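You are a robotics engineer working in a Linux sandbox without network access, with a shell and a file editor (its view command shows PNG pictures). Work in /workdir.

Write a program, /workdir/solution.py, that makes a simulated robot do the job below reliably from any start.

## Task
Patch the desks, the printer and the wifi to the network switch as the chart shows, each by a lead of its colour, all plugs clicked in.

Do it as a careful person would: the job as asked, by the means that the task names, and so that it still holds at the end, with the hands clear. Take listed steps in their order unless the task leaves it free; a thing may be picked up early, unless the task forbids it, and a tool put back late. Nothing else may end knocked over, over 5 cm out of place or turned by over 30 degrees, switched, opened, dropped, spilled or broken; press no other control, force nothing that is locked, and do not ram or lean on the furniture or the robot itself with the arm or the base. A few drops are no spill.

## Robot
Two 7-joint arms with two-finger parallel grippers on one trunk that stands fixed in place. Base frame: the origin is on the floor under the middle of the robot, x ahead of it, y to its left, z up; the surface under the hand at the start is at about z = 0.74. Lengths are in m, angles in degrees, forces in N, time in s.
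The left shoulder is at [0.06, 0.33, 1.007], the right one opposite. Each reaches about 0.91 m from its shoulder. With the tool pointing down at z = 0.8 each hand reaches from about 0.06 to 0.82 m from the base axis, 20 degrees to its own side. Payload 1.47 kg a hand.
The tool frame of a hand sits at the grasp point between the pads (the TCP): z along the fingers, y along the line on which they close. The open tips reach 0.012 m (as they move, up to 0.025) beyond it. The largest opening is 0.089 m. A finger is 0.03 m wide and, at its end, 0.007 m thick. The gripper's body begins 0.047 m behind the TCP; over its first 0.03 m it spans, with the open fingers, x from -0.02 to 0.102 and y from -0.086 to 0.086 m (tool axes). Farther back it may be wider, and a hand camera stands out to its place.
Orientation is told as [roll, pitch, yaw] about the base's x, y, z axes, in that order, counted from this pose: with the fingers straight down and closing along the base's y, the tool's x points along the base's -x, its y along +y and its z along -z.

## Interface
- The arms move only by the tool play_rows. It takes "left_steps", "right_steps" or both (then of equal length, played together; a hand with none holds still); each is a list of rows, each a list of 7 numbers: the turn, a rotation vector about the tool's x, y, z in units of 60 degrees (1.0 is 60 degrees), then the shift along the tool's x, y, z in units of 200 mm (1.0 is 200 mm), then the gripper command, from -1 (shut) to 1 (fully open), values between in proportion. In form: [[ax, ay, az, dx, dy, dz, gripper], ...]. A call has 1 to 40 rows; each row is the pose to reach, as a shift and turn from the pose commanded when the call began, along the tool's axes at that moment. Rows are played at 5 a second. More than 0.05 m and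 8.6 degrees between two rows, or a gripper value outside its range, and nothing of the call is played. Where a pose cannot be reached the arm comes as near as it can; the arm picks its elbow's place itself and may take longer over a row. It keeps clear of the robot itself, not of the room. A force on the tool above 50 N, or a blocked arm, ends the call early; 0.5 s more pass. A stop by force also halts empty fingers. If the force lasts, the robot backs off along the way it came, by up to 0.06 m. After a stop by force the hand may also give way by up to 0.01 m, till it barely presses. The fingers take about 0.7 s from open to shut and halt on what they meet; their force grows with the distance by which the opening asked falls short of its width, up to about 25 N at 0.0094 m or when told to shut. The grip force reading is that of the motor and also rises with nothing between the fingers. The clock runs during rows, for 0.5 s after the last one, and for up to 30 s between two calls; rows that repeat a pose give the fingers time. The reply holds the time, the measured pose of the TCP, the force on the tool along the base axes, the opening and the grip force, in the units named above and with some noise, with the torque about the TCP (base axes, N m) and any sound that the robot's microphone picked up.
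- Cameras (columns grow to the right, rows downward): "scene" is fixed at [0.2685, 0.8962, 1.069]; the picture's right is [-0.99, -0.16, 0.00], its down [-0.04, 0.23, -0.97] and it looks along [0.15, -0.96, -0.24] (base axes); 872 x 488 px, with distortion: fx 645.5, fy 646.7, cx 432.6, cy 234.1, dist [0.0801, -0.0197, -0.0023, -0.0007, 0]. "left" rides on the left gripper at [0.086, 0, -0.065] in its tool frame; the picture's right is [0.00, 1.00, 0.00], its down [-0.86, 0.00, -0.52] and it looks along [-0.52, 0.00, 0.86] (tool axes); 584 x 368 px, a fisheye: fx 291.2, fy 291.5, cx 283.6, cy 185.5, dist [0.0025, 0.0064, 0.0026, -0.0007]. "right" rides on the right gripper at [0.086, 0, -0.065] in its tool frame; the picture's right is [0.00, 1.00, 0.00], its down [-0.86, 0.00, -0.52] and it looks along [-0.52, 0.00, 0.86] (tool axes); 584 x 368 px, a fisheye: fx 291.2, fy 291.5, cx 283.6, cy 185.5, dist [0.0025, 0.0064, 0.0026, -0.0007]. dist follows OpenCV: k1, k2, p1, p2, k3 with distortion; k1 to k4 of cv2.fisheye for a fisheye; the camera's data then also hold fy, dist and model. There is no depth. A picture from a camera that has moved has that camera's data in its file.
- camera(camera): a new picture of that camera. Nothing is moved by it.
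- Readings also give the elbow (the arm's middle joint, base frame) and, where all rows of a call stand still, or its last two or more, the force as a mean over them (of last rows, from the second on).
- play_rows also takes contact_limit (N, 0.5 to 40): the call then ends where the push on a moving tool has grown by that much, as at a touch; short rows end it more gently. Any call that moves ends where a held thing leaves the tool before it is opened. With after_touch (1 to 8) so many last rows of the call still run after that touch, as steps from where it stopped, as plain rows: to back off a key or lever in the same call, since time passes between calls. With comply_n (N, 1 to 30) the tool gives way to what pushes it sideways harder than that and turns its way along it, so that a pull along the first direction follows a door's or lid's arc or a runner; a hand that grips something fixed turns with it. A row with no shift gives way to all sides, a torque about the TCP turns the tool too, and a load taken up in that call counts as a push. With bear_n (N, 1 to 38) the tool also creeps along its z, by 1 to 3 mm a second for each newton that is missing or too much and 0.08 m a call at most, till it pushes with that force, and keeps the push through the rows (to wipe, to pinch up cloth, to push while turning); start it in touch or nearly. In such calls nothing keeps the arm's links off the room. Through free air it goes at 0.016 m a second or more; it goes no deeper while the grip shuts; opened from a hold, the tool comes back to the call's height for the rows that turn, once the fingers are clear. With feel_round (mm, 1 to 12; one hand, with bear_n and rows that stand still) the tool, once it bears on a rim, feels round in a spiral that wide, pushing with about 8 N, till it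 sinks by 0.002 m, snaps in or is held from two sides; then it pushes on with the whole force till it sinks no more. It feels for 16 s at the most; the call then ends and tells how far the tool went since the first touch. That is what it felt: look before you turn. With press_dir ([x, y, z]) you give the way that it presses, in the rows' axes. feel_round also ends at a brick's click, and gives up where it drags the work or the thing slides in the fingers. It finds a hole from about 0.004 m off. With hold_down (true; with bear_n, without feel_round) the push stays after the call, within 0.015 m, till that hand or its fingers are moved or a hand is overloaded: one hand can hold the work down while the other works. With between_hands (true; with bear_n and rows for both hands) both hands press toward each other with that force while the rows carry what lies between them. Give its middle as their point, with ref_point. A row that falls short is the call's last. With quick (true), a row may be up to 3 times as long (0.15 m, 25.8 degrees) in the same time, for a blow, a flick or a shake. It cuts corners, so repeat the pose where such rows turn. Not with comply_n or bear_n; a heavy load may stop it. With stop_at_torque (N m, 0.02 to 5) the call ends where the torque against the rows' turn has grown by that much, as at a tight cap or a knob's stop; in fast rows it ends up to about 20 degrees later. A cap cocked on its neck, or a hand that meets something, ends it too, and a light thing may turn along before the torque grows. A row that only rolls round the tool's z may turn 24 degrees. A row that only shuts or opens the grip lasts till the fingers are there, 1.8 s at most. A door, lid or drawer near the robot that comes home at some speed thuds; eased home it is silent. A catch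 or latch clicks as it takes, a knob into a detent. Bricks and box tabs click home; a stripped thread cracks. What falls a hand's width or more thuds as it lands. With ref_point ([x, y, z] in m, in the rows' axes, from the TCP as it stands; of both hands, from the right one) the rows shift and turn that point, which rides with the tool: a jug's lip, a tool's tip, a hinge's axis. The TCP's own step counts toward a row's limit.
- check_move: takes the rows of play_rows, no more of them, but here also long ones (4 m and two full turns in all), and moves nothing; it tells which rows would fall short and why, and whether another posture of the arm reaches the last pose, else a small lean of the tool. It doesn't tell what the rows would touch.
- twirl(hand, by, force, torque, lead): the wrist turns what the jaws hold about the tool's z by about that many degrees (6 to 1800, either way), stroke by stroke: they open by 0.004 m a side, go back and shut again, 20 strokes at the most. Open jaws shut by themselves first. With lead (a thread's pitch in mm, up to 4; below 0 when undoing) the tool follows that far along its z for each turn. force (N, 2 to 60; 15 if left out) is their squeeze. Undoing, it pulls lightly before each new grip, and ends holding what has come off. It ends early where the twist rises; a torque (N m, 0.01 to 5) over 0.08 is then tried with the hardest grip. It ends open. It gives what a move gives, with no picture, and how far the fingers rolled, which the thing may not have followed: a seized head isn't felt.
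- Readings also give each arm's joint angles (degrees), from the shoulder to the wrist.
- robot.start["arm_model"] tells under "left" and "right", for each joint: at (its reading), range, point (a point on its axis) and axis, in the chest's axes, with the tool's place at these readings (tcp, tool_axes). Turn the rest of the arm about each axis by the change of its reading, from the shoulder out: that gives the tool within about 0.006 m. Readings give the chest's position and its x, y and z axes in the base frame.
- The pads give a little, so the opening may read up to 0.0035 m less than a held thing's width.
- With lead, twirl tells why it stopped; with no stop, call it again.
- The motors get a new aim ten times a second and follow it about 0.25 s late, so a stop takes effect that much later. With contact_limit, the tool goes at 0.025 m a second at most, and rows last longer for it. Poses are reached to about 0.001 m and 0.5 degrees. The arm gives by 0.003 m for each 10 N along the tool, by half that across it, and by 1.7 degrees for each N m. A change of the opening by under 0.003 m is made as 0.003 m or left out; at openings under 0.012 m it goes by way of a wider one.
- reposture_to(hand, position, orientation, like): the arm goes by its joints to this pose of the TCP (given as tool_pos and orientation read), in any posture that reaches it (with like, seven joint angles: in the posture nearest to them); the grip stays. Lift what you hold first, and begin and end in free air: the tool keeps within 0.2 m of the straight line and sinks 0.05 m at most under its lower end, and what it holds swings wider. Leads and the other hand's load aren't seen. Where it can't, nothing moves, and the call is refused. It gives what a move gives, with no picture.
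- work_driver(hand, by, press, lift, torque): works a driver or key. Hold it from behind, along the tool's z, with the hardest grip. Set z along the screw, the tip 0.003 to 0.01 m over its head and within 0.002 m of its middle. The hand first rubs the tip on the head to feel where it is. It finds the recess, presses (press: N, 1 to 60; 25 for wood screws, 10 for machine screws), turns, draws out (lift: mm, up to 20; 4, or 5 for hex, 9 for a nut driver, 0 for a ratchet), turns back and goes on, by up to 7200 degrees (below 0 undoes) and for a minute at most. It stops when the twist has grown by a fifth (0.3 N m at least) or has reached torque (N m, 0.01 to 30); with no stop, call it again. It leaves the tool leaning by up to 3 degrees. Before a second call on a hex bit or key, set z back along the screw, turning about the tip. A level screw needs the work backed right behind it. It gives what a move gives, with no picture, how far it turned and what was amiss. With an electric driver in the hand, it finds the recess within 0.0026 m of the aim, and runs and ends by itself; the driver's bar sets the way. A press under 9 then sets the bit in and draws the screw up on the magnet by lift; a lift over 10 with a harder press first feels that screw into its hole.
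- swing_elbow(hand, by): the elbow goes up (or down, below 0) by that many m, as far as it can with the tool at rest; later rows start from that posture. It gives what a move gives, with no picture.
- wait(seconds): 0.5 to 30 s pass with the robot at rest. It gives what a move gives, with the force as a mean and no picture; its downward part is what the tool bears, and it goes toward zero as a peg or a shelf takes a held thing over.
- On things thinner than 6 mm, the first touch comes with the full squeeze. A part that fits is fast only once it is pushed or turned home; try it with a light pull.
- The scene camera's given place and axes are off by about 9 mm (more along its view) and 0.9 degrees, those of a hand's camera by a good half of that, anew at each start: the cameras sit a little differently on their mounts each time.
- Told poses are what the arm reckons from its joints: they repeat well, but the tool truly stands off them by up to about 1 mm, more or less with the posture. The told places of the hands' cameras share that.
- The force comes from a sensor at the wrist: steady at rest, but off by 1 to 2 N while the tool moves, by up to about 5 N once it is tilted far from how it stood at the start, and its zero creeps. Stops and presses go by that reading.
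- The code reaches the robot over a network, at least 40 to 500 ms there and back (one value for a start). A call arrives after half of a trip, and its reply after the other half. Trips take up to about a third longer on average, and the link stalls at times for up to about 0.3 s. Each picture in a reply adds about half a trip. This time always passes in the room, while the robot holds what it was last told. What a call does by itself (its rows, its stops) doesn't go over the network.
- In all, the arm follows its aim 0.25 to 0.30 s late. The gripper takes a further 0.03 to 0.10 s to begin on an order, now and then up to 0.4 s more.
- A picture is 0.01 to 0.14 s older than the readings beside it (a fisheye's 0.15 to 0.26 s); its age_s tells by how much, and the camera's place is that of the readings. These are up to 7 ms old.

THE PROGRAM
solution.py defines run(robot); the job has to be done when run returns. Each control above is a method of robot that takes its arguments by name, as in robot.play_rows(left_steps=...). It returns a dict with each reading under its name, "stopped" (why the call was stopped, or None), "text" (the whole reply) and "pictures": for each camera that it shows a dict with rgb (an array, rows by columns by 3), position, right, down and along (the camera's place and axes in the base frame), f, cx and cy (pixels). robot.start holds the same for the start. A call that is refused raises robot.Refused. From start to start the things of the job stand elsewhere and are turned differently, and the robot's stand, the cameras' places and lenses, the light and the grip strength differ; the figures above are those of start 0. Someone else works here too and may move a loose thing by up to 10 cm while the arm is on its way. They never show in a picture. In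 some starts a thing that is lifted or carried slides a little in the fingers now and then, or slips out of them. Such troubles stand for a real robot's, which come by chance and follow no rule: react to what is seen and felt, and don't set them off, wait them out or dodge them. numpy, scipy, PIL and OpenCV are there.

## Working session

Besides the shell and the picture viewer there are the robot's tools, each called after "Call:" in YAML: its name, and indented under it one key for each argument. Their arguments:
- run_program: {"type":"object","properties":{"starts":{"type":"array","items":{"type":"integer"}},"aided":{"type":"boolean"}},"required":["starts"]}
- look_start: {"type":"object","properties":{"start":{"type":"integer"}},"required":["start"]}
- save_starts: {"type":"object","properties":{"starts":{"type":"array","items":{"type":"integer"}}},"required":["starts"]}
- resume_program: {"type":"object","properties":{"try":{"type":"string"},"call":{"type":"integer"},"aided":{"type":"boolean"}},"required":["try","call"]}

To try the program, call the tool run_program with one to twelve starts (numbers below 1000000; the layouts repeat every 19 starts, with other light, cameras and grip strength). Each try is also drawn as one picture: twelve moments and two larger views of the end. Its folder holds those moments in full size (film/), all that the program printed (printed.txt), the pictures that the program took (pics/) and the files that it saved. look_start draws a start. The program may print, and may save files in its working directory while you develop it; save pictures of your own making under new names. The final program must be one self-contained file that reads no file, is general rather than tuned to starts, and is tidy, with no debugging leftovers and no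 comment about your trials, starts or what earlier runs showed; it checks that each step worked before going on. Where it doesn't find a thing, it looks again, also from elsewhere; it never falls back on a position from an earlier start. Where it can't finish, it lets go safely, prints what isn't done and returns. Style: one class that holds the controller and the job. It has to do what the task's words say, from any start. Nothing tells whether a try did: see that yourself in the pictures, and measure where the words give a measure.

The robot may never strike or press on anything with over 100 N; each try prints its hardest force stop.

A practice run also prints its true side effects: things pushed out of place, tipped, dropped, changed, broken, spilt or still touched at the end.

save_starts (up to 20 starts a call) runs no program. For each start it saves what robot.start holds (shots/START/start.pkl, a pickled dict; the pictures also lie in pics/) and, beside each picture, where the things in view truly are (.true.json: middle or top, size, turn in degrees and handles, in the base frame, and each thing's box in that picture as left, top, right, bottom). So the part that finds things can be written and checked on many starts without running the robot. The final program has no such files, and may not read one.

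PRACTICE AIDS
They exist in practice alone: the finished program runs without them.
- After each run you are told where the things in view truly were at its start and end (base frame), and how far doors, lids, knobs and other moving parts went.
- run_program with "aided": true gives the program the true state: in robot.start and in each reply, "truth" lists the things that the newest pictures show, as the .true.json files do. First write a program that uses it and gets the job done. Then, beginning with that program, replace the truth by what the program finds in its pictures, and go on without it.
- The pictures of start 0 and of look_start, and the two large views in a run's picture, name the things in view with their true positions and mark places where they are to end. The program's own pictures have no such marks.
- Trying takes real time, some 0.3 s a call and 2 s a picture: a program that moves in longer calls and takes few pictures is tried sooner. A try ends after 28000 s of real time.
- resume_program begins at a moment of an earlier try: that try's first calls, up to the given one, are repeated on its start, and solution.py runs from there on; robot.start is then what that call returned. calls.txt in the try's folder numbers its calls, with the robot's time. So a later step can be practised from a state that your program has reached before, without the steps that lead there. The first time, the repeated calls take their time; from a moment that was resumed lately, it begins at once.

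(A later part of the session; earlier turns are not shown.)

```bash
cd /workdir && cat src/c_leads.py
```

```text
# ---------------------------------------------------------------- the bench

def outline_mask(view, corners, margin):
    """The pixels covered by the convex body with these corners."""
    edges = [np.linspace(a, b, 7) for a, b in itertools.combinations(corners, 2)]
    hull = cv2.convexHull(np.int32(project(view, np.concatenate(edges))))
    mask = cv2.fillConvexPoly(np.zeros(view.rgb.shape[:2], np.uint8), hull, 1)
    return cv2.dilate(mask, np.ones((2 * margin + 1,) * 2, np.uint8)) > 0


def add_layers(view, boxes, middle, tool):
    """Note in a view the leads' colours, what the fingers do not hide, and where the boxes are."""
    rows, columns = np.indices(view.rgb.shape[:2])
    seen = np.hypot(columns - view.middle[0], rows - view.middle[1]) < 0.95 * view.focal[0]
    for side in (1, -1):
        finger = lattice([-0.016, 0.016], side * (view.opening / 2 + np.array([0, 0.012])), [TIP_LENGTH, -0.05])
        link = lattice([-0.016, 0.016], side * (view.opening / 2 + np.array([0, 0.05])), [-0.02, -0.06])
        for part in (finger, link):
            seen &= ~outline_mask(view, tool[:3] + part @ tool_axes(*tool[3:]).T, 6)
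    corners = lattice([0, BOX_SIZE[0]], [-BOX_SIZE[1] / 2, BOX_SIZE[1] / 2], [-PORT_HEIGHT, BOX_SIZE[2] - PORT_HEIGHT])
    panel, switch = (outline_mask(view, boxes[kind][:3] + corners, 1) for kind in ("panel", "switch"))
    bench = project(view, middle + lattice(np.arange(-0.33, 0, 0.005), np.arange(-0.42, 0.42, 0.005), [0.0]))
    table = lookup(view.rgb, bench[lookup(np.float32(seen), bench) > 0.9])
    greyness = table.min(1) / (table.max(1) + 1)
    shares = colour_shares(view.rgb, np.median(table[greyness > 0.85 * np.percentile(greyness, 75)], axis=0))
    shares[switch, 0] = (shares[switch, 0] - 0.35).clip(0) * 1.5       # the switch is dark blue itself
    view.shares = shares.astype(np.float32)
    view.sight = np.dstack([seen, panel | switch]).astype(np.float32)
    view.boxes_middle = middle
    view.boxes_end = (boxes["panel"][1] - boxes["switch"][1] + BOX_SIZE[1]) / 2
    return view


def colours_at(view, points):
    """The leads' colours that a view shows at points, and whether it can see these."""
    pixels = project(view, points)
    sight = lookup(view.sight, pixels)
    clear = (points[..., 0] < view.boxes_middle[0]) | (sight[..., 1] < 0.01)
    aside = view.centre[1] - view.boxes_middle[1]
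    if abs(aside) > view.boxes_end:
        clear |= np.sign(aside) * (points[..., 1] - view.boxes_middle[1]) > view.boxes_end - 0.008
    return lookup(view.shares, pixels), clear & (sight[..., 0] > 0.99)


def steep_part(view, points):
    """The indices of the points that a view looks down on steeply."""
    sight = points - view.centre
    return np.flatnonzero(np.hypot(sight[:, 0], sight[:, 1]) < -1.35 * sight[:, 2])


def carve(views, points):
    """How surely each colour of lead is at the points: no view may show bare ground there."""
    filled, count = np.ones(len(points), np.float32), np.zeros(len(points), np.uint8)
    total = np.zeros((len(points), len(COLOURS)), np.float32)
    live = np.arange(len(points))
    for view in views:
        live = live[filled[live] > 0.05]
        steep = live[steep_part(view, points[live])]
        for part in np.array_split(steep, len(steep) // 100000 + 1) if len(steep) else ():
            colours, seen = colours_at(view, points[part])
            part, colours = part[seen], colours[seen]
            filled[part] = np.minimum(filled[part], ((colours.sum(-1) - 0.15) / 0.35).clip(0, 1))
            total[part] += colours
            count[part] += 1
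    total *= (filled * (count >= 2) / (total.sum(-1) + 1e-6))[:, None]
    return total


def ghosts(views, points, colours):
    """Which carved points are mere crossings of sight lines: in every view a lower lead lies behind them."""
    ghostly = np.ones(len(points), bool)
    for view in views:
        part = steep_part(view, points)
        if len(part):
            part = part[colours_at(view, points[part])[1]]
            columns, rows = np.int32(project(view, points[part]).round()).T
            shown = view.shares[rows, columns].argmax(-1)
            solid = colours[part, shown] > 0.3
            lowest = np.full(view.rgb.shape[:2], np.inf, np.float32)
            np.minimum.at(lowest, (rows[solid], columns[solid]), points[part[solid], 2])
            ghostly[part] &= cv2.erode(lowest, np.ones((3, 3), np.uint8))[rows, columns] < points[part, 2] - 0.017
    return ghostly


def map_bench(views, middle, arcs):
    """The leads over the table, as a grid of x, y, height and colour, with a plan of the patched ones' zone."""
    low, cell, shape = middle + [-0.40, -0.45, 0.0025], np.array([0.002, 0.002, 0.004]), (250, 450, 15)
    points = np.float32(low) + np.float32(cell) * np.indices(shape, np.float32).reshape(3, -1).T
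    colours = carve(views, points)
    carved = np.flatnonzero(colours.sum(-1) > 0.05)
    colours[carved[ghosts(views, points[carved], colours[carved])]] = 0
    grid = colours.reshape(*shape, len(COLOURS))
    bench = SimpleNamespace(low=low, cell=cell, grid=grid, filled=grid.sum(-1), plans=grid.max(2), views=views,
                            edge=middle[0] - TABLE_DEPTH)
    bench.off_arcs = distances(bench, zone_plan(bench, arcs))
    return bench


def plan_cells(bench, points):
    """The cells under points, as OpenCV draws them."""
    return np.int32(np.round((points[:, :2] - bench.low[:2]) / bench.cell[:2]))[:, ::-1]


def zone_plan(bench, outlines):
    """A plan that is one inside these outlines."""
    plan = np.zeros(bench.filled.shape[:2], np.uint8)
    for outline in outlines:
        cv2.fillPoly(plan, [plan_cells(bench, outline)], 1)
    return plan


def distances(bench, taken):
    """For each place on a plan, the distance to the nearest one that is taken."""
    return np.minimum(cv2.distanceTransform(np.uint8(taken == 0), cv2.DIST_L2, 3) * np.float32(bench.cell[0]), 1)


def filled_at(bench, points):
    """How surely any lead is at each of the points."""
    places = np.moveaxis((points - bench.low) / bench.cell, -1, 0)
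    return map_coordinates(bench.filled, places, order=1, mode="grid-constant")


def plan_at(bench, plan, points):
    """A plan of the bench, read under points."""
    return lookup(plan, ((points[..., :2] - bench.low[:2]) / bench.cell[:2])[..., ::-1])


# ---------------------------------------------------------------- plugs

def plug_axes(poses):
    """A plug's forward, left and up; a pose is its body's middle and its roll, pitch and heading."""
    return Rotation.from_euler("xyz", poses[..., 3:], degrees=True).as_matrix()


@functools.cache
def plug_probes():
    """Spots on the edges of a plug's body, the edges' ways, and weighted spots along its middle."""
    spots, runs = [], []
    for run, count in enumerate((6, 4, 2)):
        for signs in itertools.product((-1.0, 1.0), repeat=2):
            spots += [np.insert(signs, run, along) for along in np.linspace(-0.75, 0.75, count)]
            runs += [np.eye(3)[run]] * count
    body = lattice([-0.008, 0, 0.008], [-0.003, 0.003], [0.0])
    boot = lattice([-0.018, -0.022, -0.026, -0.030], [0.0], [0.0])
    nose = lattice([0.019, 0.022], [-0.003, 0.003], [0.0])
    return np.array(spots), np.array(runs), np.vstack([body, boot, nose]), np.repeat([1 / 6, 1 / 4, -1 / 4], [6, 4, 4])


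def plug_scores(views, colour, poses):
    """How well plugs at these poses fill a colour's outlines in the views, up to 1."""
    spots, runs, core, core_weights = plug_probes()
    outward = spots * (1 - runs)
    bands = np.resize([0.002, 0.0008], len(spots))[:, None]
    axes, centres = plug_axes(poses), poses[:, None, :3]
    total, weight = 0.0, 0.0
    for view in views:
        camera = (view.centre - centres) @ axes
        on_outline = ((outward * camera > BODY / 2) & (outward < [1, 2, 2])).sum(-1) == 1      # the nose hides the front
        normal = np.cross(runs, camera)
        normal *= (np.sign((normal * outward).sum(-1)) / (np.linalg.norm(normal, axis=-1) + 1e-9))[..., None]
        local = np.concatenate([spots * BODY / 2 - bands * normal, spots * BODY / 2 + bands * normal,
                                np.broadcast_to(core, (len(poses), *core.shape))], axis=1)
        colours, seen = colours_at(view, centres + local @ axes.transpose(0, 2, 1))
        inside, outside, middle = np.split((2.5 * colours[..., colour] - 0.8).clip(0, 1), [len(spots), 2 * len(spots)], axis=1)
        contrast = ((inside - outside) * on_outline).sum(1) / np.maximum(on_outline.sum(1), 1)
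        usable = seen.all(1) * (0.1 / np.linalg.norm(view.centre - centres[:, 0], axis=1)) ** 2
        total, weight = total + usable * (0.6 * contrast + 0.2 * middle @ core_weights), weight + usable
    return total / (weight + 1e-9)


def fit_plug(views, colour, pose, spread, rounds):
    """Refine a plug's pose by drawing poses around the best ones, in the nearest views that show it."""
    around = pose[:3] + lattice([-0.02, 0.02], [-0.02, 0.02], [0.0])
    views = sorted(views, key=lambda view: np.linalg.norm(view.centre - pose[:3]) - 0.2 * colours_at(view, around)[1].mean())[:4]
    draw = np.random.default_rng(0)
    spread = spread * np.array([0.002, 0.002, 0.002, 0, 5, 7])
    for _ in range(rounds):
        poses = pose + spread * draw.standard_normal((72, 6))
        poses[0] = pose
        poses[:, 2] = np.maximum(poses[:, 2], TABLE_Z - 0.0005 + np.abs(plug_axes(poses)[:, 2]) @ BODY / 2)
        best = poses[np.argsort(-plug_scores(views, colour, poses))[:9]]
        pose, spread = best.mean(0), 0.35 * spread + 0.75 * best.std(0)
    return SimpleNamespace(colour=colour, pose=pose, score=plug_scores(views, colour, pose[None])[0])


def plug_in_hand(view, tool, grasp):
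    """Correct a grasp's record of its plug by where the body and the nose are seen to end.

    The camera looks along the plug from above: a nose that is lower seems shorter.
    """
    along = np.arange(0, 0.035, 0.0001)
    strip = lattice(-grasp.ahead - along, np.linspace(-0.004, 0.004, 9), [grasp.below - BODY[2] / 2])
    colours = lookup(view.rgb, project(view, tool[:3] + strip @ tool_axes(*tool[3:]).T)).reshape(len(along), -1, 3).mean(1)
    tint = colours / (colours.sum(1, keepdims=True) + 1) - 1 / 3
    body = tint[:40].mean(0)
    change = np.linalg.norm(gaussian_filter1d(colours, 5, axis=0, order=1), axis=1)
    front = along[np.argmax(tint @ body < 0.5 * body @ body)]
    front = along[np.argmax(change * (np.abs(along - front) < 0.0025))]
    tip = along[np.argmax(change * (np.abs(along - front - 0.0095) < 0.006))]
    grasp.pitch = (0.0093 - tip + front) / 0.00042
    miss = front - BODY[0] / 2 + 0.00026 * grasp.pitch
    grasp.ahead, grasp.below = grasp.ahead + 0.45 * miss, grasp.below - 0.4 * miss


def overlap(plug, other):
    """Whether two poses are too close for two plugs."""
    return np.all(np.abs((other[:3] - plug[:3]) @ plug_axes(plug * [1, 1, 1, 0, 1, 1])) < [0.028, 0.011, 0.012])


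def find_plugs(bench, colour, count, seated):
    """The likeliest loose plugs of a colour, at most so many, given the seated plugs' poses."""
    offsets = lattice(*[bench.cell[0] * np.arange(-15, 16)] * 2)
    headings = np.arange(-180, 180, 15)
    layers = np.ascontiguousarray(bench.grid[:, :, 1::2, colour])
    matches, levels = [], []
    for heading in headings:
        along, across = offsets @ direction(heading)[:2], np.abs(offsets @ direction(heading + 90)[:2])
        parts = (((np.abs(along) < 0.012) & (across < 0.0065), 1.0), ((along < -0.014) & (across < 0.0022), 0.25),
                 ((along > 0.016) & (along < 0.026) & (across < 0.0065), -0.4),
                 ((np.abs(along) < 0.022) & (np.abs(across - 0.011) < 0.002), -0.3))
        match = cv2.filter2D(layers, -1, sum(weight * part / part.sum() for part, weight in parts).reshape(31, 31))
        matches.append(match.max(-1))
        levels.append(np.uint8(1 + 2 * match.argmax(-1)))
    matches = np.array(matches)
    rough = []
    while len(rough) < 4 * count + 4 and matches.max() > 0.45:
        turn, i, j = np.unravel_index(matches.argmax(), matches.shape)
        matches[np.abs(wrap(headings - headings[turn])) < 50, max(i - 5, 0):i + 6, max(j - 5, 0):j + 7] = 0
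        pose = np.array([*(bench.low + bench.cell * [i, j, levels[turn][i, j]]), 0, 0, headings[turn]])
        if not any(overlap(other, pose) for other in seated):
            rough.append(fit_plug(bench.views, colour, pose, 1.0, 2))
    plugs = []
    for plug in sorted(rough, key=lambda plug: -plug.score):
        if len(plugs) <= count and not any(overlap(other.pose, plug.pose) for other in plugs):
            plug = fit_plug(bench.views, colour, plug.pose, 0.7, 4)
            if plug.score > 0.35 and not any(overlap(other, plug.pose) for other in seated + [p.pose for p in plugs]):
                plugs.append(plug)
    return sorted(plugs, key=lambda plug: -plug.score)[:count]


# ---------------------------------------------------------------- cords

def trace_cord(bench, colour, start, heading):
    """Follow a cord for about half its length, keeping many guesses.

    Gives, for the last few steps, the guesses' paths, headings and costs. A cord that starts on
    the table is not sought up among the patched ones, and one that hangs over the edge may not show.
    """
    own = bench.plans[..., colour]
    if start[2] < TABLE_Z + 0.012:
        own = np.where(bench.off_arcs < 0.025, bench.grid[:, :, :4, colour].max(2), own)
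    plan = cv2.GaussianBlur(np.maximum(own, 0.5 * bench.plans.max(-1)), (0, 0), 0.7) * 1.15
    turns = np.array([0, 6, -6, 14, -14, 25, -25, 40, -40, 60, -60])
    paths, headings, costs = start[None, None, :2], np.array([heading]), np.zeros(1)
    half = round(CORD_LENGTH / 2 / CORD_STEP)
    guesses = []
    for step in range(half + 2):
        parents = np.repeat(np.arange(len(costs)), len(turns))
        headings = (headings[:, None] + turns).ravel()
        strides = CORD_STEP * np.column_stack([np.cos(np.radians(headings)), np.sin(np.radians(headings))])
        ends = paths[parents, -1] + strides
        shown = (plan_at(bench, plan, ends) + plan_at(bench, plan, ends - strides / 2)) / 2
        shown = np.maximum(shown, 0.6 * (ends[:, 0] < bench.edge))
        stiffness = 0.8 if step < half - 9 else 0.2
        costs = (costs[:, None] + stiffness * (turns / 30) ** 2).ravel() + 1 - shown.clip(0, 1)
        order = np.argsort(costs)
        cells = np.column_stack([ends / 0.003, headings / 20]).round()[order] @ [1e6, 1e3, 1]
        kept = order[np.sort(np.unique(cells, return_index=True)[1])[:400]]
        paths, headings, costs = np.concatenate([paths[parents[kept]], ends[kept, None]], axis=1), headings[kept], costs[kept]
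        if step >= half - 3:
            guesses += zip(paths[:200], headings, costs + 0.3 * (half - step))
    return guesses


def trace_from(bench, plug):
    return trace_cord(bench, plug.colour, plug.pose[:3] - BOOT_END * plug_axes(plug.pose)[:, 0], plug.pose[5] + 180)


def join_cords(first, second):
    """The cost of two traces being the halves of one cord, and the two halves."""
    (ends, headings, costs), (other_ends, other_headings, other_costs) = (
        map(np.array, zip(*[(path[-1], heading, cost) for path, heading, cost in guesses])) for guesses in (first, second))
    gaps = np.hypot(ends[:, None, 0] - other_ends[:, 0], ends[:, None, 1] - other_ends[:, 1])
    total = costs[:, None] + other_costs + gaps / 0.004 + 2 * (1 + np.cos(np.radians(headings[:, None] - other_headings)))
    i, j = np.unravel_index(total.argmin(), total.shape)
    return total[i, j], first[i][0], second[j][0]


def pairings(items):
    """All ways to pair some of the items."""
    if len(items) < 2:
        return [[]]
    first, *rest = items
    return pairings(rest) + [[(first, other), *pairs] for other in rest for pairs in pairings([k for k in rest if k != other])]


def pair_plugs(bench, plugs, complete):
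    """The pairs among a colour's plugs that share a cord, and whether each is beyond doubt.

    Each paired plug gets its half of the cord. If no plug is missing, a poorly seen cord will do.
    """
    traces = [trace_from(bench, plug) for plug in plugs]
    joins = {(i, j): join_cords(traces[i], traces[j]) for i, j in itertools.combinations(range(len(plugs)), 2)}
    ranked = sorted((sum(min(joins[pair][0], 60) - (80 if complete else 28) for pair in pairs), pairs)
                    for pairs in pairings(range(len(plugs))))
    for i, j in ranked[0][1]:
        plugs[i].cord, plugs[j].cord = joins[i, j][1:]
        yield plugs[i], plugs[j], next(cost for cost, pairs in ranked if (i, j) not in pairs) > ranked[0][0] + 4


def find_stray(bench, colour, leads):
    """Find a further lead, whose plugs do not show, by its bend; give guesses of the plugs, or none."""
    plan = bench.grid[:, :, :4, colour].max(2)
    plan -= cv2.dilate(cv2.erode(plan, np.ones((4, 4), np.uint8)), np.ones((6, 6), np.uint8))       # plugs
    for lead in leads:
        cv2.polylines(plan, [plan_cells(bench, lead.cord)], False, 0, 5)
    offsets = lattice(*[bench.cell[0] * np.arange(-25, 26)] * 2)
    bends = []
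    for heading, radius in itertools.product(range(-180, 180, 15), (0.007, 0.011, 0.016, 0.023)):
        along, across = offsets @ direction(heading)[:2], offsets @ direction(heading + 90)[:2]
        off = np.hypot(np.minimum(along, 0), across) - radius
        parts = (((np.abs(off) < 0.0015) & (along < 0), 0.6), ((np.abs(off) < 0.002) & (np.abs(along - 0.015) < 0.015), 0.4),
                 ((np.abs(np.abs(off) - 0.007) < 0.0015) & (along < 0), -0.6))
        match = cv2.filter2D(plan.clip(0), -1, sum(weight * part / part.sum() for part, weight in parts).reshape(51, 51))
        bends.append((match.max(), heading, radius, np.unravel_index(match.argmax(), match.shape)))
    for match, heading, radius, cell in sorted(bends, reverse=True)[:8]:
        apex, plugs = bench.low + bench.cell * [*cell, 0] - radius * direction(heading), []
        for side in (1, -1):
            start = apex + radius * (0.3 * direction(heading) + 0.7 * direction(heading + side * 90))
            path, _, cost = min(trace_cord(bench, colour, start, heading + side * 45), key=lambda guess: guess[2])
            path = path[:np.linalg.norm(path - apex[:2], axis=1).argmax() + 1]
            if match > 0.3 and cost < 15 and len(path) > 24 and path[-1, 0] > bench.edge:
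                plugs.append(SimpleNamespace(colour=colour, pose=np.array([*path[-1], TABLE_Z, 0, 0, heading_of(path[-1] - path[-4])]),
                                             cord=np.vstack([path[-3::-1], apex[:2]])))
        if len(plugs) == 2 and np.linalg.norm(plugs[0].pose[:2] - plugs[1].pose[:2]) < 0.13:
            return plugs
    return []


def find_half(bench, plugs):
    """Let a plug that shows well but has no partner stand for both ends of its lead; or give none."""
    for plug in plugs:
        if plug.score > 0.55 and not hasattr(plug, "cord"):
            plug.cord = min(trace_from(bench, plug), key=lambda guess: guess[2])[0]
            return [plug, plug]
    return []


def cord_heights(bench, path):
    """The height of what lies along a path; not a number where nothing shows."""
    heights = bench.low[2] + bench.cell[2] * np.arange(bench.filled.shape[2])
    columns = filled_at(bench, np.stack(np.broadcast_arrays(path[:, :1], path[:, 1:], heights), -1)) ** 2
    return np.where(columns.max(1) > 0.2, columns @ heights / (columns.sum(1) + 1e-9), np.nan)


def underneath(bench, path, other):
    """At how many crossings a cord passes under another one; a doubtful crossing counts in part."""
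    def straddles(a, b):
        runs, offsets = np.diff(a, axis=0)[:, None], b - a[:-1, None]
        return np.diff(runs[..., 0] * offsets[..., 1] > runs[..., 1] * offsets[..., 0], axis=1)

    gaps, count = np.linalg.norm(path[:, None] - other, axis=-1), 0.0
    for crossing in np.argwhere(straddles(path, other) & straddles(other, path).T):
        heights = []
        for cord, apart, k in zip((path, other), (gaps.min(1), gaps.min(0)), crossing):
            beside = [i for i in np.argsort(np.abs(np.arange(len(cord)) - k - 0.5)) if apart[i] > 0.008][:4]
            heights.append(np.nan_to_num(cord_heights(bench, cord[beside]), nan=TABLE_Z).mean() if beside else TABLE_Z)
        count += np.clip((heights[1] - heights[0]) / 0.002, 0, 1)
    return count


def make_lead(bench, plug, other, sure):
    """A loose lead, its plugs named by the side on which their legs leave the bend."""
    bend = (plug.cord[-1] + other.cord[-1]) / 2
    seen = min(max(np.sum(end.cord[:-6, 0] > bench.edge), 8) for end in (plug, other))
    legs = np.array([end.cord[seen - 8:seen] for end in (plug, other)])
    on_left = wrap(heading_of((legs[0] - legs[1]).mean(0)) - heading_of((legs[:, 0] - legs[:, -1]).sum(0))) > 0
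    return SimpleNamespace(colour=plug.colour, bend=bend, cord=np.vstack([plug.cord, other.cord[::-1]]), sure=sure, job=None,
                           plugs=dict(zip(HANDS, (plug, other) if on_left else (other, plug))))
```

```bash
cd /workdir && cat src/d_plan.py && cat src/b_chart.py
```

```text
# ---------------------------------------------------------------- room for the hands

def stretch(hand, pose):
    """How far the wrist is from the shoulder with a hand at a pose."""
    axis = tool_axes(*pose[3:])[:, 2]
    offset = pose[:3] - WRIST * axis - SHOULDER * [1, SIDE[hand], 1]
    return np.hypot(offset @ axis, np.linalg.norm(np.cross(offset, axis)) - WRIST_CRANK)


def reaches(hand, pose):
    """Whether a hand can stand at a pose, clear of both shoulders.

    A hand that is turned inward of its arm makes the elbow swing out, on the right toward the file rack.
    """
    own, other = (pose[:2] - SHOULDER[:2] * [1, side] for side in (SIDE[hand], -SIDE[hand]))
    least = max(28 - 90 * np.hypot(*own), {"left": -12, "right": 6}[hand])
    return (FOLDED < stretch(hand, pose) < REACH and np.hypot(*own) > 0.23 and np.hypot(*other) > 0.275
            and SIDE[hand] * pose[1] > -0.25 and least < SIDE[hand] * (pose[5] - heading_of(own)) < 300)


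@functools.cache
def gripper_points():
    """Points all over the fingers, their links, the gripper's body, its camera and the wrist, in the tool frame."""
    blocks = (((-0.015, 0.015), 0.025, (-0.018, TIP_LENGTH)), ((-0.02, 0.02), 0.05, (-0.04, -0.03)),
              ((-0.022, 0.022), 0.066, (-0.06, -0.042)), ((-0.035, 0.035), 0.053, (-0.2, -0.047)),
              ((-0.055, 0.0), 0.04, (-0.2, -0.083)), ((0.035, 0.115), 0.025, (-0.12, -0.045)),
              ((-0.05, 0.05), 0.05, (-WRIST - 0.05, -WRIST)))
    return np.vstack([lattice(np.linspace(*x, 5), np.linspace(-y, y, 7), np.linspace(*z, 2)) for x, y, z in blocks])


def gripper_at(pose):
    return pose[:3] + gripper_points() @ tool_axes(*pose[3:]).T


def hand_balls(hand, pose):
    """The middles and radii of balls that cover the fingers, the camera, the gripper and the forearm."""
    local = np.array([[0, 0, 0], [0.09, 0, -0.08], *[[0, 0, -back] for back in np.linspace(0.06, WRIST + 0.02, 6)]])
    middles = pose[:3] + local @ tool_axes(*pose[3:]).T
    forearm = np.outer([0.05, 0.1, 0.15, 0.2], direction(heading_of(SHOULDER * [1, SIDE[hand], 1] - middles[-1])))
    return np.vstack([middles, middles[-1] + forearm]), np.repeat([0.03, 0.035, 0.058], [1, 1, 10])


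def hands_apart(hand, pose, other_pose, margin=0.01):
    """Whether a hand can come down to a pose beside the other one, each on its own side."""
    others, other_radii = hand_balls(OTHER[hand], other_pose)
    middles, radii = hand_balls(hand, pose)
    lifts = np.linspace(0, max(TRAVEL_Z - pose[2], 0), 4)[:, None, None, None] * UP
    gaps = np.linalg.norm(middles[:, None] + lifts - others, axis=-1) - radii[:, None] - other_radii
    return gaps.min() > margin and SIDE[hand] * (pose[1] - other_pose[1]) > 0.02


def leaning(pose, grasp, angle):
    """A pose with the hand of this grasp leaning toward its own side."""
    return np.array([*pose[:3], SIDE[grasp.hand] * (angle if grasp.flip else -angle), *pose[4:]])


def without(bench, plugs):
    """The bench with these plugs and their halves of the cord taken off it."""
    kept = np.ones(bench.filled.shape[:2], np.uint8)
    for plug in plugs:
        cells = plan_cells(bench, np.vstack([plug.pose[:2] + 0.01 * direction(plug.pose[5])[:2], plug.cord]))
        cv2.polylines(kept, [cells], False, 0, 6)
        cv2.polylines(kept, [cells[:2]], False, 0, 10)
    return SimpleNamespace(**{**vars(bench), "filled": bench.filled * kept[..., None]})


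def clutter(bench, pose, opening, core):
    """The volume of leads, in cubic mm, in the way of fingers that come down round a core this wide."""
    spots = lattice(np.linspace(-0.016, 0.016, 17), np.arange(core / 2 + 0.003, opening / 2 + 0.013, 0.002),
                    np.arange(0.004, 0.05, 0.004))
    spots = spots[(spots[:, 1] < opening / 2 + 0.0075) | (spots[:, 2] > 0.014)]
    axes = np.array([direction(pose[5]), direction(pose[5] + 90), UP])
    return 16 * filled_at(bench, pose[:3] - TIP_LENGTH * UP + np.vstack([spots, spots * [1, -1, 1]]) @ axes).sum()


def room_plan(bench, height=1.0):
    """For each place, the distance to the nearest lead under some height."""
    return distances(bench, cv2.blur(bench.filled[:, :, :round(height / bench.cell[2])].max(2), (2, 2)) > 0.4)


def cramp(bench, room, poses):
    """How cramped plugs would lie at these x, y and headings, from 0 to 1."""
    forward = np.stack([np.cos(np.radians(poses[..., 2])), np.sin(np.radians(poses[..., 2]))], -1)
    along = poses[..., None, :2] + np.array([-0.025, -0.01, 0.005, 0.02])[:, None] * forward[..., None, :]
    return np.clip(1 - np.minimum(plan_at(bench, room, along), plan_at(bench, bench.off_arcs, along)) / 0.035, 0, 1).mean(-1)


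def arc_outline(ports):
    """The corners of the blunt V in which a patched lead hangs between two ports, the left one first."""
    left, right = (port[:2] for port in ports)
    sag = np.sqrt(max((CORD_LENGTH / 2 - 0.015) ** 2 - np.sum((left - right) ** 2) / 4, 0))
    apex = (left + right) / 2 - [0.042 + sag, 0]
    return np.array([left, left - [0.064, 0], apex + [0, 0.016], apex - [0, 0.016], right - [0.064, 0], right])


# ---------------------------------------------------------------- moving a loose lead

def trailed(pose, bend, shift):
    """Where a plug trails to as its lead's bend is shifted."""
    leg = pose[:2] - bend
    return turned(pose, bend, wrap(heading_of(leg - shift) - heading_of(leg))) + [*shift, 0, 0, 0, 0]


def draws(lead):
    """The ways to draw a lead back by its bend, each a turn about the bend and a shift, with the plugs' new poses."""
    middle = np.mean([plug.pose for plug in lead.plugs.values()], axis=0)
    for slant, length in itertools.product(range(-60, 61, 15), np.arange(0.04, 0.26, 0.015)):
        shift = length * direction(heading_of(lead.bend - middle[:2]) + slant)[:2]
        yield SimpleNamespace(part="bend", turn=trailed(middle, lead.bend, shift)[5] - middle[5], shift=shift, lift=0.03,
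                              plugs={hand: trailed(plug.pose, lead.bend, shift) for hand, plug in lead.plugs.items()})


def swings(lead, part):
    """The same for swinging one plug round the bend and pulling it on, so that the legs open and do not cross."""
    plug, other, side = lead.plugs[part], lead.plugs[OTHER[part]], SIDE[part]
    for turn, length in itertools.product(side * np.arange(-90, 121, 10), np.arange(0, 0.21, 0.04)):
        heading = heading_of(plug.pose[:2] - lead.bend) + turn
        shift = length * direction(heading)[:2]
        plugs = {part: turned(plug.pose, lead.bend, turn) + [*shift, 0, 0, 0, 0], OTHER[part]: trailed(other.pose, lead.bend, shift)}
        if 12 < side * wrap(heading - heading_of(plugs[OTHER[part]][:2] - lead.bend - shift)) < 105 and abs(turn) + 100 * length > 5:
            yield SimpleNamespace(part=part, turn=turn, shift=shift, lift=0.05, plugs=plugs)


def move_cost(bench, room, lead, move):
    """What speaks against a move: its length, the leads that it sweeps over, and how the plugs and the bend come to lie."""
    before, after = np.array([plug.pose for plug in lead.plugs.values()]), np.array([move.plugs[hand] for hand in lead.plugs])
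    bend = lead.bend + move.shift
    swept = np.linspace(np.linspace(before[:, :2], after[:, :2], 6), np.linspace(lead.bend, bend, 6)[:, None], 7)
    return (3 * np.linalg.norm((after - before)[:, :2], axis=1).max() + abs(move.turn) / 150
            + 2 * np.mean(plan_at(bench, room, swept) < 0.012)
            + 2 * cramp(bench, room, after[:, [0, 1, 5]]).sum()
            + 120 * np.maximum(0.03 - plan_at(bench, bench.off_arcs, after), 0).sum()
            + np.interp(np.linalg.norm((after[0] - after[1])[:2]), [0.02, 0.03, 0.065], [1.5, 0.5, 0])
            + np.interp(bench.edge - bend[0], [0, 0.05, 0.11, 0.12], [0, 0.2, 1, 100])
            + np.interp(after[:, 0].min() - bench.edge, [0.04, 0.05, 0.08], [100, 1, 0]))


# ---------------------------------------------------------------- colours and the chart

def colour_shares(rgb, white):
    """For each pixel, how fully it has each of the leads' colours."""
    red, green, blue = np.moveaxis(cv2.GaussianBlur(rgb, (0, 0), 0.6) / white.astype(np.float32), -1, 0)
    most, least = np.maximum(np.maximum(red, green), blue), np.minimum(np.minimum(red, green), blue)
    hue = np.degrees(np.arctan2(0.866 * (green - blue), red - 0.5 * (green + blue)))
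    nearest = np.abs(wrap(hue[..., None] - np.array([218, 135, 46, 0], np.float32))).argmin(-1)
    share = (most - least) / (most + 0.25) / np.array([0.56, 0.46, 0.72, 0.64], np.float32)[nearest]
    return np.eye(len(COLOURS), dtype=np.float32)[nearest] * share[..., None]


def glyph(patch):
    """Dark print on a light ground, centred and scaled so that prints can be compared."""
    ground, ink = np.percentile(patch, 75), np.percentile(patch, 1)
    dark = np.clip((ground - patch) / max(ground - ink, 1.0), 0, 1).astype(np.float32)
    moments = cv2.moments(np.clip(dark - 0.35, 0, 1))
    mass = moments["m00"] + 1e-6
    scale = np.sqrt((moments["mu20"] + moments["mu02"]) / mass + 1e-6) / 14
    placing = np.array([[scale, 0, moments["m10"] / mass - 32 * scale], [0, scale, moments["m01"] / mass - 32 * scale]])
    dark = cv2.warpAffine(dark, placing, (64, 64), flags=cv2.INTER_LINEAR | cv2.WARP_INVERSE_MAP)
    dark = cv2.GaussianBlur(dark, (0, 0), 1.0) - cv2.GaussianBlur(dark, (0, 0), 5.0)
    return dark.ravel() / (np.linalg.norm(dark) + 1e-6)


def port_labels(views, box, kind):
    """The label over each port of a box, as most of the views show it."""
    right, down = np.arange(-0.0137, 0.0138, 0.0003)[None], np.arange(-0.031, -0.013, 0.0003)[:, None]
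    sign = 1 if kind == "panel" else -1
    labels = np.median([[glyph(sign * brightness(view, port_place(box, port, right, down))) for port in range(PORTS)]
                        for view in views], axis=0)
    return labels / np.linalg.norm(labels, axis=1, keepdims=True)


def read_chart(view, middle, labels):
    """The chart's rows, each a colour and a port on each box; none if it is not clear."""
    y, z = np.meshgrid(0.3 - 0.001 * np.arange(600), 0.5 - 0.001 * np.arange(420))
    sheet = lookup(view.rgb, project(view, middle + np.stack([0.145 + 0.13 * z, y, z], -1)))
    shades = sheet[..., :2].mean(-1)
    shares = colour_shares(sheet, np.median(sheet[shades > np.percentile(shades, 60)], axis=0))
    bars = []
    for colour in range(len(COLOURS)):
        solid = cv2.morphologyEx(np.uint8(shares[..., colour] > 0.48), cv2.MORPH_CLOSE, np.ones((1, 121), np.uint8))
        _, _, sizes, centres = cv2.connectedComponentsWithStats(cv2.morphologyEx(solid, cv2.MORPH_OPEN, np.ones((7, 7), np.uint8)))
        bars += [(*centre, size[2], colour) for size, centre in zip(sizes[1:], centres[1:]) if size[2] > 100 and size[3] < 40]
    if len(bars) != PORTS:
        return []
    pitch = np.ptp([bar[1] for bar in bars]) / (PORTS - 1)
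    ports = {}
    for kind, place, half in (("panel", -0.79, 0.26), ("switch", 0.79, 0.1)):
        prints = np.array([glyph(cv2.getRectSubPix(shades, (round(2 * half * width), round(0.88 * pitch)), (x + place * width, row)))
                           for x, row, width, _ in bars])
        likeness = prints @ labels[kind].T
        ports[kind] = linear_sum_assignment(-likeness)[1]
        own = likeness[:, ports[kind]].diagonal()
        losses = own[:, None] - likeness[:, ports[kind]]
        if own.min() < 0.4 or (losses + losses.T + np.eye(PORTS)).min() < 0.03:      # two rows might be swapped
            return []
    return [SimpleNamespace(colour=bar[3], ports={kind: int(ports[kind][k]) for kind in ports}, seated=set())
            for k, bar in enumerate(bars)]
```

```bash
cd /workdir && sed -n 1,360p src/e_job.py
```

```text
# ---------------------------------------------------------------- the controller and the job

class Patcher:
    """Moves the two arms and patches the leads.

    A tool pose is x, y, z, roll, pitch and yaw; its yaw counts on past half a turn.
    """

    def __init__(self, robot):
        self.robot, self.reply, self.sounds = robot, robot.start, ""
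        self.pose = {hand: np.zeros(6) for hand in HANDS}
        self.pose = {hand: self.measured(hand) for hand in HANDS}
        self.opening = dict.fromkeys(HANDS, LOOK_OPENING)
        self.mounts = {hand: np.zeros(6) for hand in HANDS}
        self.boxes, self.middle, self.labels, self.jobs = {}, None, {}, []
        self.tried = []         # places of earlier grasps that did not patch a lead
        self.in_hand = None     # where the lead that is being worked on was last laid

    # ------------------------------------------------------------ moving

    def measured(self, hand):
        pose = np.array([*self.reply[f"{hand}_tool_pos"], *self.reply[f"{hand}_orientation"]], float)
        pose[5] = self.pose[hand][5] + wrap(pose[5] - self.pose[hand][5])
        return pose

    def force(self, hand):
        return np.array(self.reply[f"{hand}_ft_force"], float)

    def width(self, hand):
        return self.reply[f"{hand}_opening"]

    def row(self, hand, pose):
        axes = tool_axes(*self.pose[hand][3:])
        turn = Rotation.from_matrix(axes.T @ tool_axes(*pose[3:])).as_rotvec(degrees=True)
        shift = axes.T @ (pose[:3] - self.pose[hand][:3])
        return [*map(float, turn / 60), *map(float, shift / 0.2), 2 * self.opening[hand] / FULL_OPENING - 1]

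    def move(self, routes, step=0.045, hold=1, pressing=False, **limits):
        """Take the hands through their poses in straight lines; false if they were stopped or fell short.

        Unless a hand is pressing, and so stands off its aim, its pose is then read anew.
        """
        stops = np.array([[self.pose[hand], *route, *route[-1:] * (max(map(len, routes.values())) - len(route))]
                          for hand, route in routes.items()]).swapaxes(0, 1)
        path = []
        for start, end in itertools.pairwise(stops):
            count = np.linalg.norm((end - start).reshape(-1, 2, 3), axis=-1) / [step, min(600 * step, 8)]
            path += list(np.linspace(start, end, int(np.ceil(max(count.max(), 1))) + 1)[1:])
        path = np.array(path + path[-1:] * hold)
        self.sounds = ""
        for first in range(0, len(path), 20):
            parts = dict(zip(routes, path[first:first + 20].swapaxes(0, 1)))
            self.reply = self.robot.play_rows(
                **{f"{hand}_steps": [self.row(hand, pose) for pose in part] for hand, part in parts.items()}, **limits)
            self.sounds += " ".join(line for line in self.reply["text"].splitlines() if "heard" in line)
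            for hand, part in parts.items():
                self.pose[hand] = part[-1]
            stopped = self.reply["stopped"] or "out of reach" in self.reply["text"]
            if stopped:
                break
        if stopped or not pressing:
            self.pose.update({hand: self.measured(hand) for hand in routes})
        return not stopped

    def go(self, hand, *route, **options):
        return self.move({hand: route}, **options)

    def travel(self, poses, **options):
        """Take the hands through free air, over the file rack if it is in the way; after a stop, up."""
        lines = {hand: np.linspace(self.pose[hand], pose, 16) for hand, pose in poses.items()}
        blocked = [k for k, pose in enumerate(lines.get("right", [])) if self.middle is not None and self.in_rack(pose)]
        stops = [max(blocked[0] - 1, 0), min(blocked[-1] + 1, 15)] if blocked else []
        routes = {hand: [*(at_height(pose, PARKING_Z) if hand == "right" else pose for pose in line[stops]), line[-1]]
                  for hand, line in lines.items()}
        arrived = self.move(routes, **options)
        if self.reply["stopped"]:
            self.move({hand: [self.pose[hand] + [0, 0, 0.05, 0, 0, 0]] for hand in poses}, step=0.01)
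        elbow = self.reply["right_elbow"]
        if self.middle is not None and elbow[1] < self.middle[1] + RACK[1, 1] + 0.05 and elbow[2] < PARKING_Z + 0.1:
            with contextlib.suppress(self.robot.Refused):
                self.reply = self.robot.swing_elbow(hand="right", by=0.15)
        return arrived

    def grip(self, hand, opening):
        self.opening[hand] = opening
        self.go(hand, self.pose[hand], hold=0, pressing=True)

    def holding(self, hand):
        return self.opening[hand] == 0 and self.width(hand) > 0.002

    def carry(self, routes):
        """Move gently among the leads; if something catches, go a little back and give false."""
        for poses in zip(*routes.values()):
            starts = dict(self.pose)
            if not self.move({hand: [pose] for hand, pose in zip(routes, poses)}, step=0.02, hold=0, contact_limit=4):
                backs = {hand: starts[hand] - self.pose[hand] for hand in routes}
                self.move({hand: [self.pose[hand] + back * 0.02 / max(np.linalg.norm(back[:3]), 0.02)]
                           for hand, back in backs.items()}, step=0.01, hold=0)
                return False
        return True

    def rise(self, hand):
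        """Take the empty hand up out of the leads, trying to each side if a cord clings to it."""
        for aside in (0, 90, -90, 180):
            if self.carry({hand: [at_height(self.pose[hand], max(self.pose[hand][2], CARRY_Z))]}):
                return
            pose = self.pose[hand] + [*(0.02 * direction(aside)), 0, 0, 0]
            if self.gripper_clear(pose):
                self.carry({hand: [pose]})

    def lower(self, hand, pose):
        """Go gently down to a pose, or till something is touched and then a little back."""
        if not self.go(hand, pose, step=0.004, hold=0, contact_limit=3):
            self.go(hand, self.pose[hand] + [0, 0, 0.0008, 0, 0, 0], hold=0)

    def parking(self, hand):
        return np.array([0.36, SIDE[hand] * 0.42, PARKING_Z, 0, 0, SIDE[hand] * 60])

    def park(self):
        """Take both hands aside and raise the elbows, which creep outward as the arms work."""
        self.move({hand: [at_height(self.pose[hand], max(self.pose[hand][2], TRAVEL_Z))] for hand in HANDS}, hold=0)
        if not any(self.travel({hand: self.parking(hand) for hand in HANDS}) for _ in range(3)):
            return
        for hand in HANDS:
            if np.abs(np.array(self.reply[f"{hand}_joint angles"])[[2, 4]]).max() > 15:
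                pose = [*map(float, self.parking(hand))]
                with contextlib.suppress(self.robot.Refused):
                    self.reply = self.robot.reposture_to(hand=hand, position=pose[:3], orientation=pose[3:], like=ELBOW_UP)
                self.pose[hand] = self.measured(hand)

    def in_rack(self, pose):
        points = gripper_at(pose) - self.middle
        return np.all((points > RACK[0]) & (points < RACK[1]), axis=1).any()

    def gripper_clear(self, pose, margin=0.003):
        """Whether the gripper keeps off the boxes and the file rack at a pose."""
        return not (self.in_rack(pose) or any(inside_box(box, gripper_at(pose), margin).any() for box in self.boxes.values()))

    def can_stand(self, hand, pose):
        """Whether a hand can go to a pose, beside the other one if that is holding a plug."""
        return (reaches(hand, pose) and self.gripper_clear(pose)
                and (not self.holding(OTHER[hand]) or hands_apart(hand, pose, self.pose[OTHER[hand]])))

    # ------------------------------------------------------------ looking

    def look(self, hand):
        view = make_view(self.robot.camera(camera=hand)["pictures"][hand], self.mounts[hand])
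        view.hand, view.opening = hand, self.width(hand)
        return view

    def look_at_leads(self, hand):
        return add_layers(self.look(hand), self.boxes, self.middle, self.measured(hand))

    def camera_pose(self, centre, pitch, yaw=0.0):
        """The tool pose that puts the hand's camera at a place."""
        return np.array([*(centre - tool_axes(0, pitch, yaw) @ CAMERA_IN_TOOL), 0, pitch, yaw])

    def find_boxes(self):
        """Find the panel and the switch, calibrate the cameras on them and note their labels."""
        for back, aside in ((0, 0), (0.06, 0.08), (0.06, -0.08), (0.12, 0)):
            self.move({hand: [[0.42 - back, 0.04 + aside + SIDE[hand] * 0.16, 0.96, 0, -30, 0]] for hand in HANDS}, hold=2)
            views = [self.look(hand) for hand in HANDS]
            matches, boxes = zip(*[find_box(view, BOX_OF[view.hand]) for view in views])
            if matches[0] < 0.7 or matches[1] < 0.4 or boxes[0][1] - boxes[1][1] < 0.9 * BOX_SIZE[1]:
                continue
            boxes = dict(zip(HANDS, boxes))
            for distance, pitch, yaw in ((0.20, -30, 0), (0.19, -25, 22), (0.19, -25, -15), (0.19, -5, 0)):
                sight = tool_axes(0, pitch - 20, yaw)[:, 2]
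                self.move({hand: [self.camera_pose(boxes[hand][:3] - distance * sight, pitch, yaw)] for hand in HANDS}, hold=2)
                views += [self.look(hand) for hand in HANDS]
                if len(views) == 4:
                    boxes = {view.hand: find_box(view, BOX_OF[view.hand])[1] for view in views[2:]}
            boxes, mounts, agreed = calibrate(views, {BOX_OF[hand]: boxes[hand] for hand in HANDS}, self.mounts)
            if min(agreed.values()) >= 2 * PORTS:
                self.boxes, self.mounts = boxes, mounts
                self.middle = (boxes["panel"][:3] + boxes["switch"][:3]) / 2 - PORT_HEIGHT * UP
                for hand, kind in BOX_OF.items():
                    close = [remount(view, mounts[hand]) for view in views[2:] if view.hand == hand]
                    self.labels[kind] = port_labels(close, boxes[kind], kind)
                return True
        return False

    def find_jobs(self):
        """Read the chart behind the boxes until two pictures agree."""
        readings = []
        for hand, aside, height, pitch in (("left", 0, 0.35, -54), ("left", 0.03, 0.34, -58), ("left", -0.03, 0.37, -50),
                                           ("right", 0, 0.35, -54), ("right", -0.03, 0.34, -58), ("right", 0.03, 0.37, -50)):
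            self.travel({OTHER[hand]: self.parking(OTHER[hand])})
            self.travel({hand: np.array([*(self.middle + [-0.10, aside, height]), 0, pitch, 0])}, hold=2)
            jobs = read_chart(self.look(hand), self.middle, self.labels)
            if jobs and jobs in readings:
                self.jobs = jobs
                break
            readings.append(jobs)
        return bool(self.jobs)

    def map_from(self, views):
        arcs = [self.arc(job) for job in self.jobs if len(job.seated) == 2]
        return map_bench(views, self.middle, arcs)

    def survey(self, attempt):
        """Map the leads from ten places over the bench, which shift from one attempt to the next."""
        shift = 0.02 * min(attempt, 1) * direction(135 * attempt) - [0.01, 0.01, 0] * np.sign([attempt] * 3)
        self.opening = dict.fromkeys(HANDS, LOOK_OPENING)
        self.park()
        views = []
        for x, y, pitch in ((-0.07, 0.35, 13), (-0.20, 0.25, -6), (-0.13, 0.13, 20), (-0.34, 0.13, 6), (-0.29, 0.31, 10)):
            poses = {}
            for hand in HANDS:
                for nearer in np.arange(0, 0.3, 0.01):
                    centre = self.middle + (shift + [x - nearer, y + nearer / 4, 0.29]) * [1, SIDE[hand], 1]
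                    bearing = SIDE[hand] * heading_of(centre + [0.08, 0, 0] - SHOULDER * [1, SIDE[hand], 1])
                    poses[hand] = self.camera_pose(centre, pitch, SIDE[hand] * max(bearing + 12, 0))
                    if stretch(hand, poses[hand]) < REACH:
                        break
            self.travel(poses, hold=2)
            views += [self.look_at_leads(hand) for hand in HANDS]
        return self.map_from(views)

    def look_round(self, hand, pose):
        """Map the surroundings of a grasp with one hand's camera."""
        poses = [self.camera_pose(np.array([*(pose[:2] + 0.085 * direction(pose[5] + side)[:2]), TABLE_Z + 0.23]), 0, pose[5])
                 - [*(0.04 * direction(pose[5])), 0, 0, 0] for side in (0, 60, 120, 180, -120, -60)]
        poses = [at_height(pose, TRAVEL_Z), *filter(functools.partial(self.can_stand, hand), poses)]
        views = []
        for k in np.unique(np.linspace(0, len(poses) - 1, 4).round().astype(int)):
            self.travel({hand: poses[k]}, hold=2)
            views.append(self.look_at_leads(hand))
        return self.map_from(views)

    def port(self, job, kind):
        return port_place(self.boxes[kind], job.ports[kind])

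    def arc(self, job):
        return arc_outline([self.port(job, kind) for kind in self.boxes])

    def seated_pose(self, job, kind):
        heading = self.boxes[kind][3]
        return np.array([*(self.port(job, kind) - (NOSE_TIP - SEATED_DEPTH) * direction(heading)), 0, 0, heading])

    def seated_poses(self, colour):
        return [self.seated_pose(job, kind) for job in self.jobs if job.colour == colour for kind in job.seated]

    def check_seated(self, bench):
        """Reopen the ports that are seen to have lost their plugs."""
        for job in self.jobs:
            for kind in list(job.seated):
                body = self.seated_pose(job, kind)[:3] + lattice([-0.008, -0.004, 0.0], [-0.003, 0.003], [0.0])
                sights = [colours_at(view, body) for view in bench.views if len(steep_part(view, body))]
                shown = [colours.sum(-1).mean() for colours, seen in sights if seen.all()]
                if len(shown) >= 2 and np.median(shown) < 0.25:
                    job.seated.remove(kind)

    def find_leads(self, bench):
        """The leads that are still to be patched; one that is seated at one end has its job."""
        leads = []
        for colour in range(len(COLOURS)):
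            jobs = [job for job in self.jobs if job.colour == colour and len(job.seated) < 2]
            if not jobs:
                continue
            count = sum(2 - len(job.seated) for job in jobs)
            plugs = find_plugs(bench, colour, count, self.seated_poses(colour))
            anchors = [SimpleNamespace(colour=colour, pose=self.seated_pose(job, *job.seated), job=job) for job in jobs if job.seated]
            found = []
            for plug, other, sure in pair_plugs(bench, anchors + plugs, sum(plug.score > 0.5 for plug in plugs) == count):
                lead = make_lead(bench, plug, other, sure)
                if hasattr(plug, "job"):
                    lead.job, lead.plugs = plug.job, {hand: other for hand in HANDS if BOX_OF[hand] not in plug.job.seated}
                if not hasattr(other, "job"):
                    found.append(lead)
            if len(found) < len(jobs) and not anchors and (guesses := find_stray(bench, colour, found) or find_half(bench, plugs)):
                found.append(make_lead(bench, *guesses, False))
            leads += found
        return leads

    # ------------------------------------------------------------ planning

    def ill_luck(self, pose):
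        return 0.6 * sum(np.linalg.norm(pose[:2] - place) < 0.012 for place in self.tried)

    def stances(self, hand, place, heading, tilt=0):
        """The half turns and poses with which a hand can close on a thing lying along a heading."""
        for flip in (0, SIDE[hand] * 180):
            pose = np.array([*place, 0, tilt if flip else -tilt, wrap(heading) + flip])
            if self.can_stand(hand, pose):
                yield flip, pose

    def plan_grasp(self, bench, hand, plug, job, daring=1):
        """A hand's best grasp on a plug, or none if the fingers have no room."""
        tilt = 0 if stretch(hand, self.seated_pose(job, BOX_OF[hand]) + [0, 0, GRIP_HEIGHT, 0, 0, 0]) < REACH else FAR_TILT
        grasps = []
        for back, back_cost in ((0.0085, 0), (0.0045, 0.15), (0.0125, 0.1)):
            place = plug.pose[:3] - back * direction(plug.pose[5]) + GRIP_HEIGHT * UP
            for (flip, pose), (opening, opening_cost) in itertools.product(
                    self.stances(hand, place, plug.pose[5], tilt), ((0.028, 0), (0.023, 0.1), (0.019, 0.3))):
                risk = clutter(bench, pose, opening, BODY[1]) / 150 + self.ill_luck(pose)
                if risk < daring:
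                    grasps.append(SimpleNamespace(hand=hand, plug=plug, flip=flip, pose=pose, opening=opening, back=back, pitch=tilt,
                                                  cost=risk + back_cost + opening_cost + 0.4 * bool(flip)))
        return min(grasps, key=lambda grasp: grasp.cost, default=None)

    def plan_swing(self, first, second, bend):
        """The route that takes the first plug up and aside, its hand leaning out of the second one's way if it can."""
        hand, side = first.hand, SIDE[first.hand]
        route = [at_height(first.pose, SWING_Z) + [*(0.012 * direction(heading_of(bend - first.pose[:2]))), 0, 0, 0]]
        coming = 0.8 * at_height(second.pose, TRAVEL_Z) + 0.2 * self.parking(second.hand)
        for angle in range(0, 91, 5):
            route.append(turned(route[0], bend, side * angle) - [0, 0, 0, 0, 0, 0.5 * side * angle])
            if route[-1][0] < self.middle[0] - TABLE_DEPTH + 0.01 or not self.can_stand(hand, route[-1]):
                return None
            for lean in (LEAN, LEAN / 2, 0):
                end = leaning(route[-1], first, lean)
                if (np.linalg.norm(end[:2] - second.pose[:2]) > SPREAD + 0.002 * (LEAN - lean) and self.can_stand(hand, end)
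                        and all(hands_apart(second.hand, pose, end, 0.035) for pose in (second.pose, coming))):
                    return [route[0], route[len(route) // 2], end]
        return None

    def plan_pickup(self, bench, lead):
        """A grasp on each loose plug, and the first plug's swing."""
        job = self.job_for(lead)
        if lead.job:
            grasp = self.plan_grasp(bench, *next(iter(lead.plugs.items())), job)
            return grasp and SimpleNamespace(grasps=[grasp], swing=[], cost=grasp.cost)
        if not lead.sure or min(plan_at(bench, bench.off_arcs, plug.pose) for plug in lead.plugs.values()) < 0.01:
            return None
        plans = []
        for hand, plug in lead.plugs.items():
            other = lead.plugs[OTHER[hand]]
            first = self.plan_grasp(bench, hand, plug, job)
            second = first and self.plan_grasp(without(bench, [plug]), OTHER[hand], other, job)
            swing = second and self.plan_swing(first, second, lead.bend)
            if swing:
                cost = (first.cost + second.cost + 2 * np.linalg.norm((swing[-1] - swing[0])[:2])
                        + 2 * underneath(bench, plug.cord[:-8], other.cord[:-8]))
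                plans.append(SimpleNamespace(grasps=[first, second], swing=swing, cost=cost))
        return min(plans, key=lambda plan: plan.cost, default=None)

    def cord_holds(self, bench, colour, cord, indices):
        """The grasps on a cord at those of these points where it is seen on the table; among the patched leads they cost more."""
        heights = cord_heights(bench, cord)
        for k in indices:
            if np.isnan(heights[k]) or cord[k, 0] < bench.edge or plan_at(bench, bench.plans, cord[k])[colour] < 0.4:
                continue
            heading = heading_of(cord[k - 2] - cord[k + 2])
            bend = abs(wrap(heading_of(cord[k - 3] - cord[k]) - heading_of(cord[k] - cord[k + 3])))
            for hand, aside in itertools.product(HANDS, (0, 0.0025, -0.0025)):
                place = [*cord[k], max(heights[k] - 0.005, TABLE_Z - 0.001) + TIP_LENGTH] + aside * direction(heading + 90)
                for flip, pose in self.stances(hand, place, heading):
                    cost = (clutter(bench, pose, 0.014, 0.008) / 150 + self.ill_luck(pose) + bend / 60 + 40 * abs(aside)
                            + 0.3 * bool(flip) - 0.5 * SIDE[hand] * pose[1] + 60 * max(0.025 - plan_at(bench, bench.off_arcs, pose), 0))
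                    yield SimpleNamespace(hand=hand, pose=pose, opening=0.014, index=k, cost=cost)

    def awkwardness(self, plugs, bend):
        """How ill plugs at these poses would lie for the two hands, with some allowance for their lying otherwise."""
        cost, grasps = 0.0, []
        for hand, plug in plugs.items():
            place, side = np.array([*plug[:2], TABLE_Z + BODY[2] / 2 + GRIP_HEIGHT]), SIDE[hand]
            stance = next(self.stances(hand, place, plug[5]), None)
```

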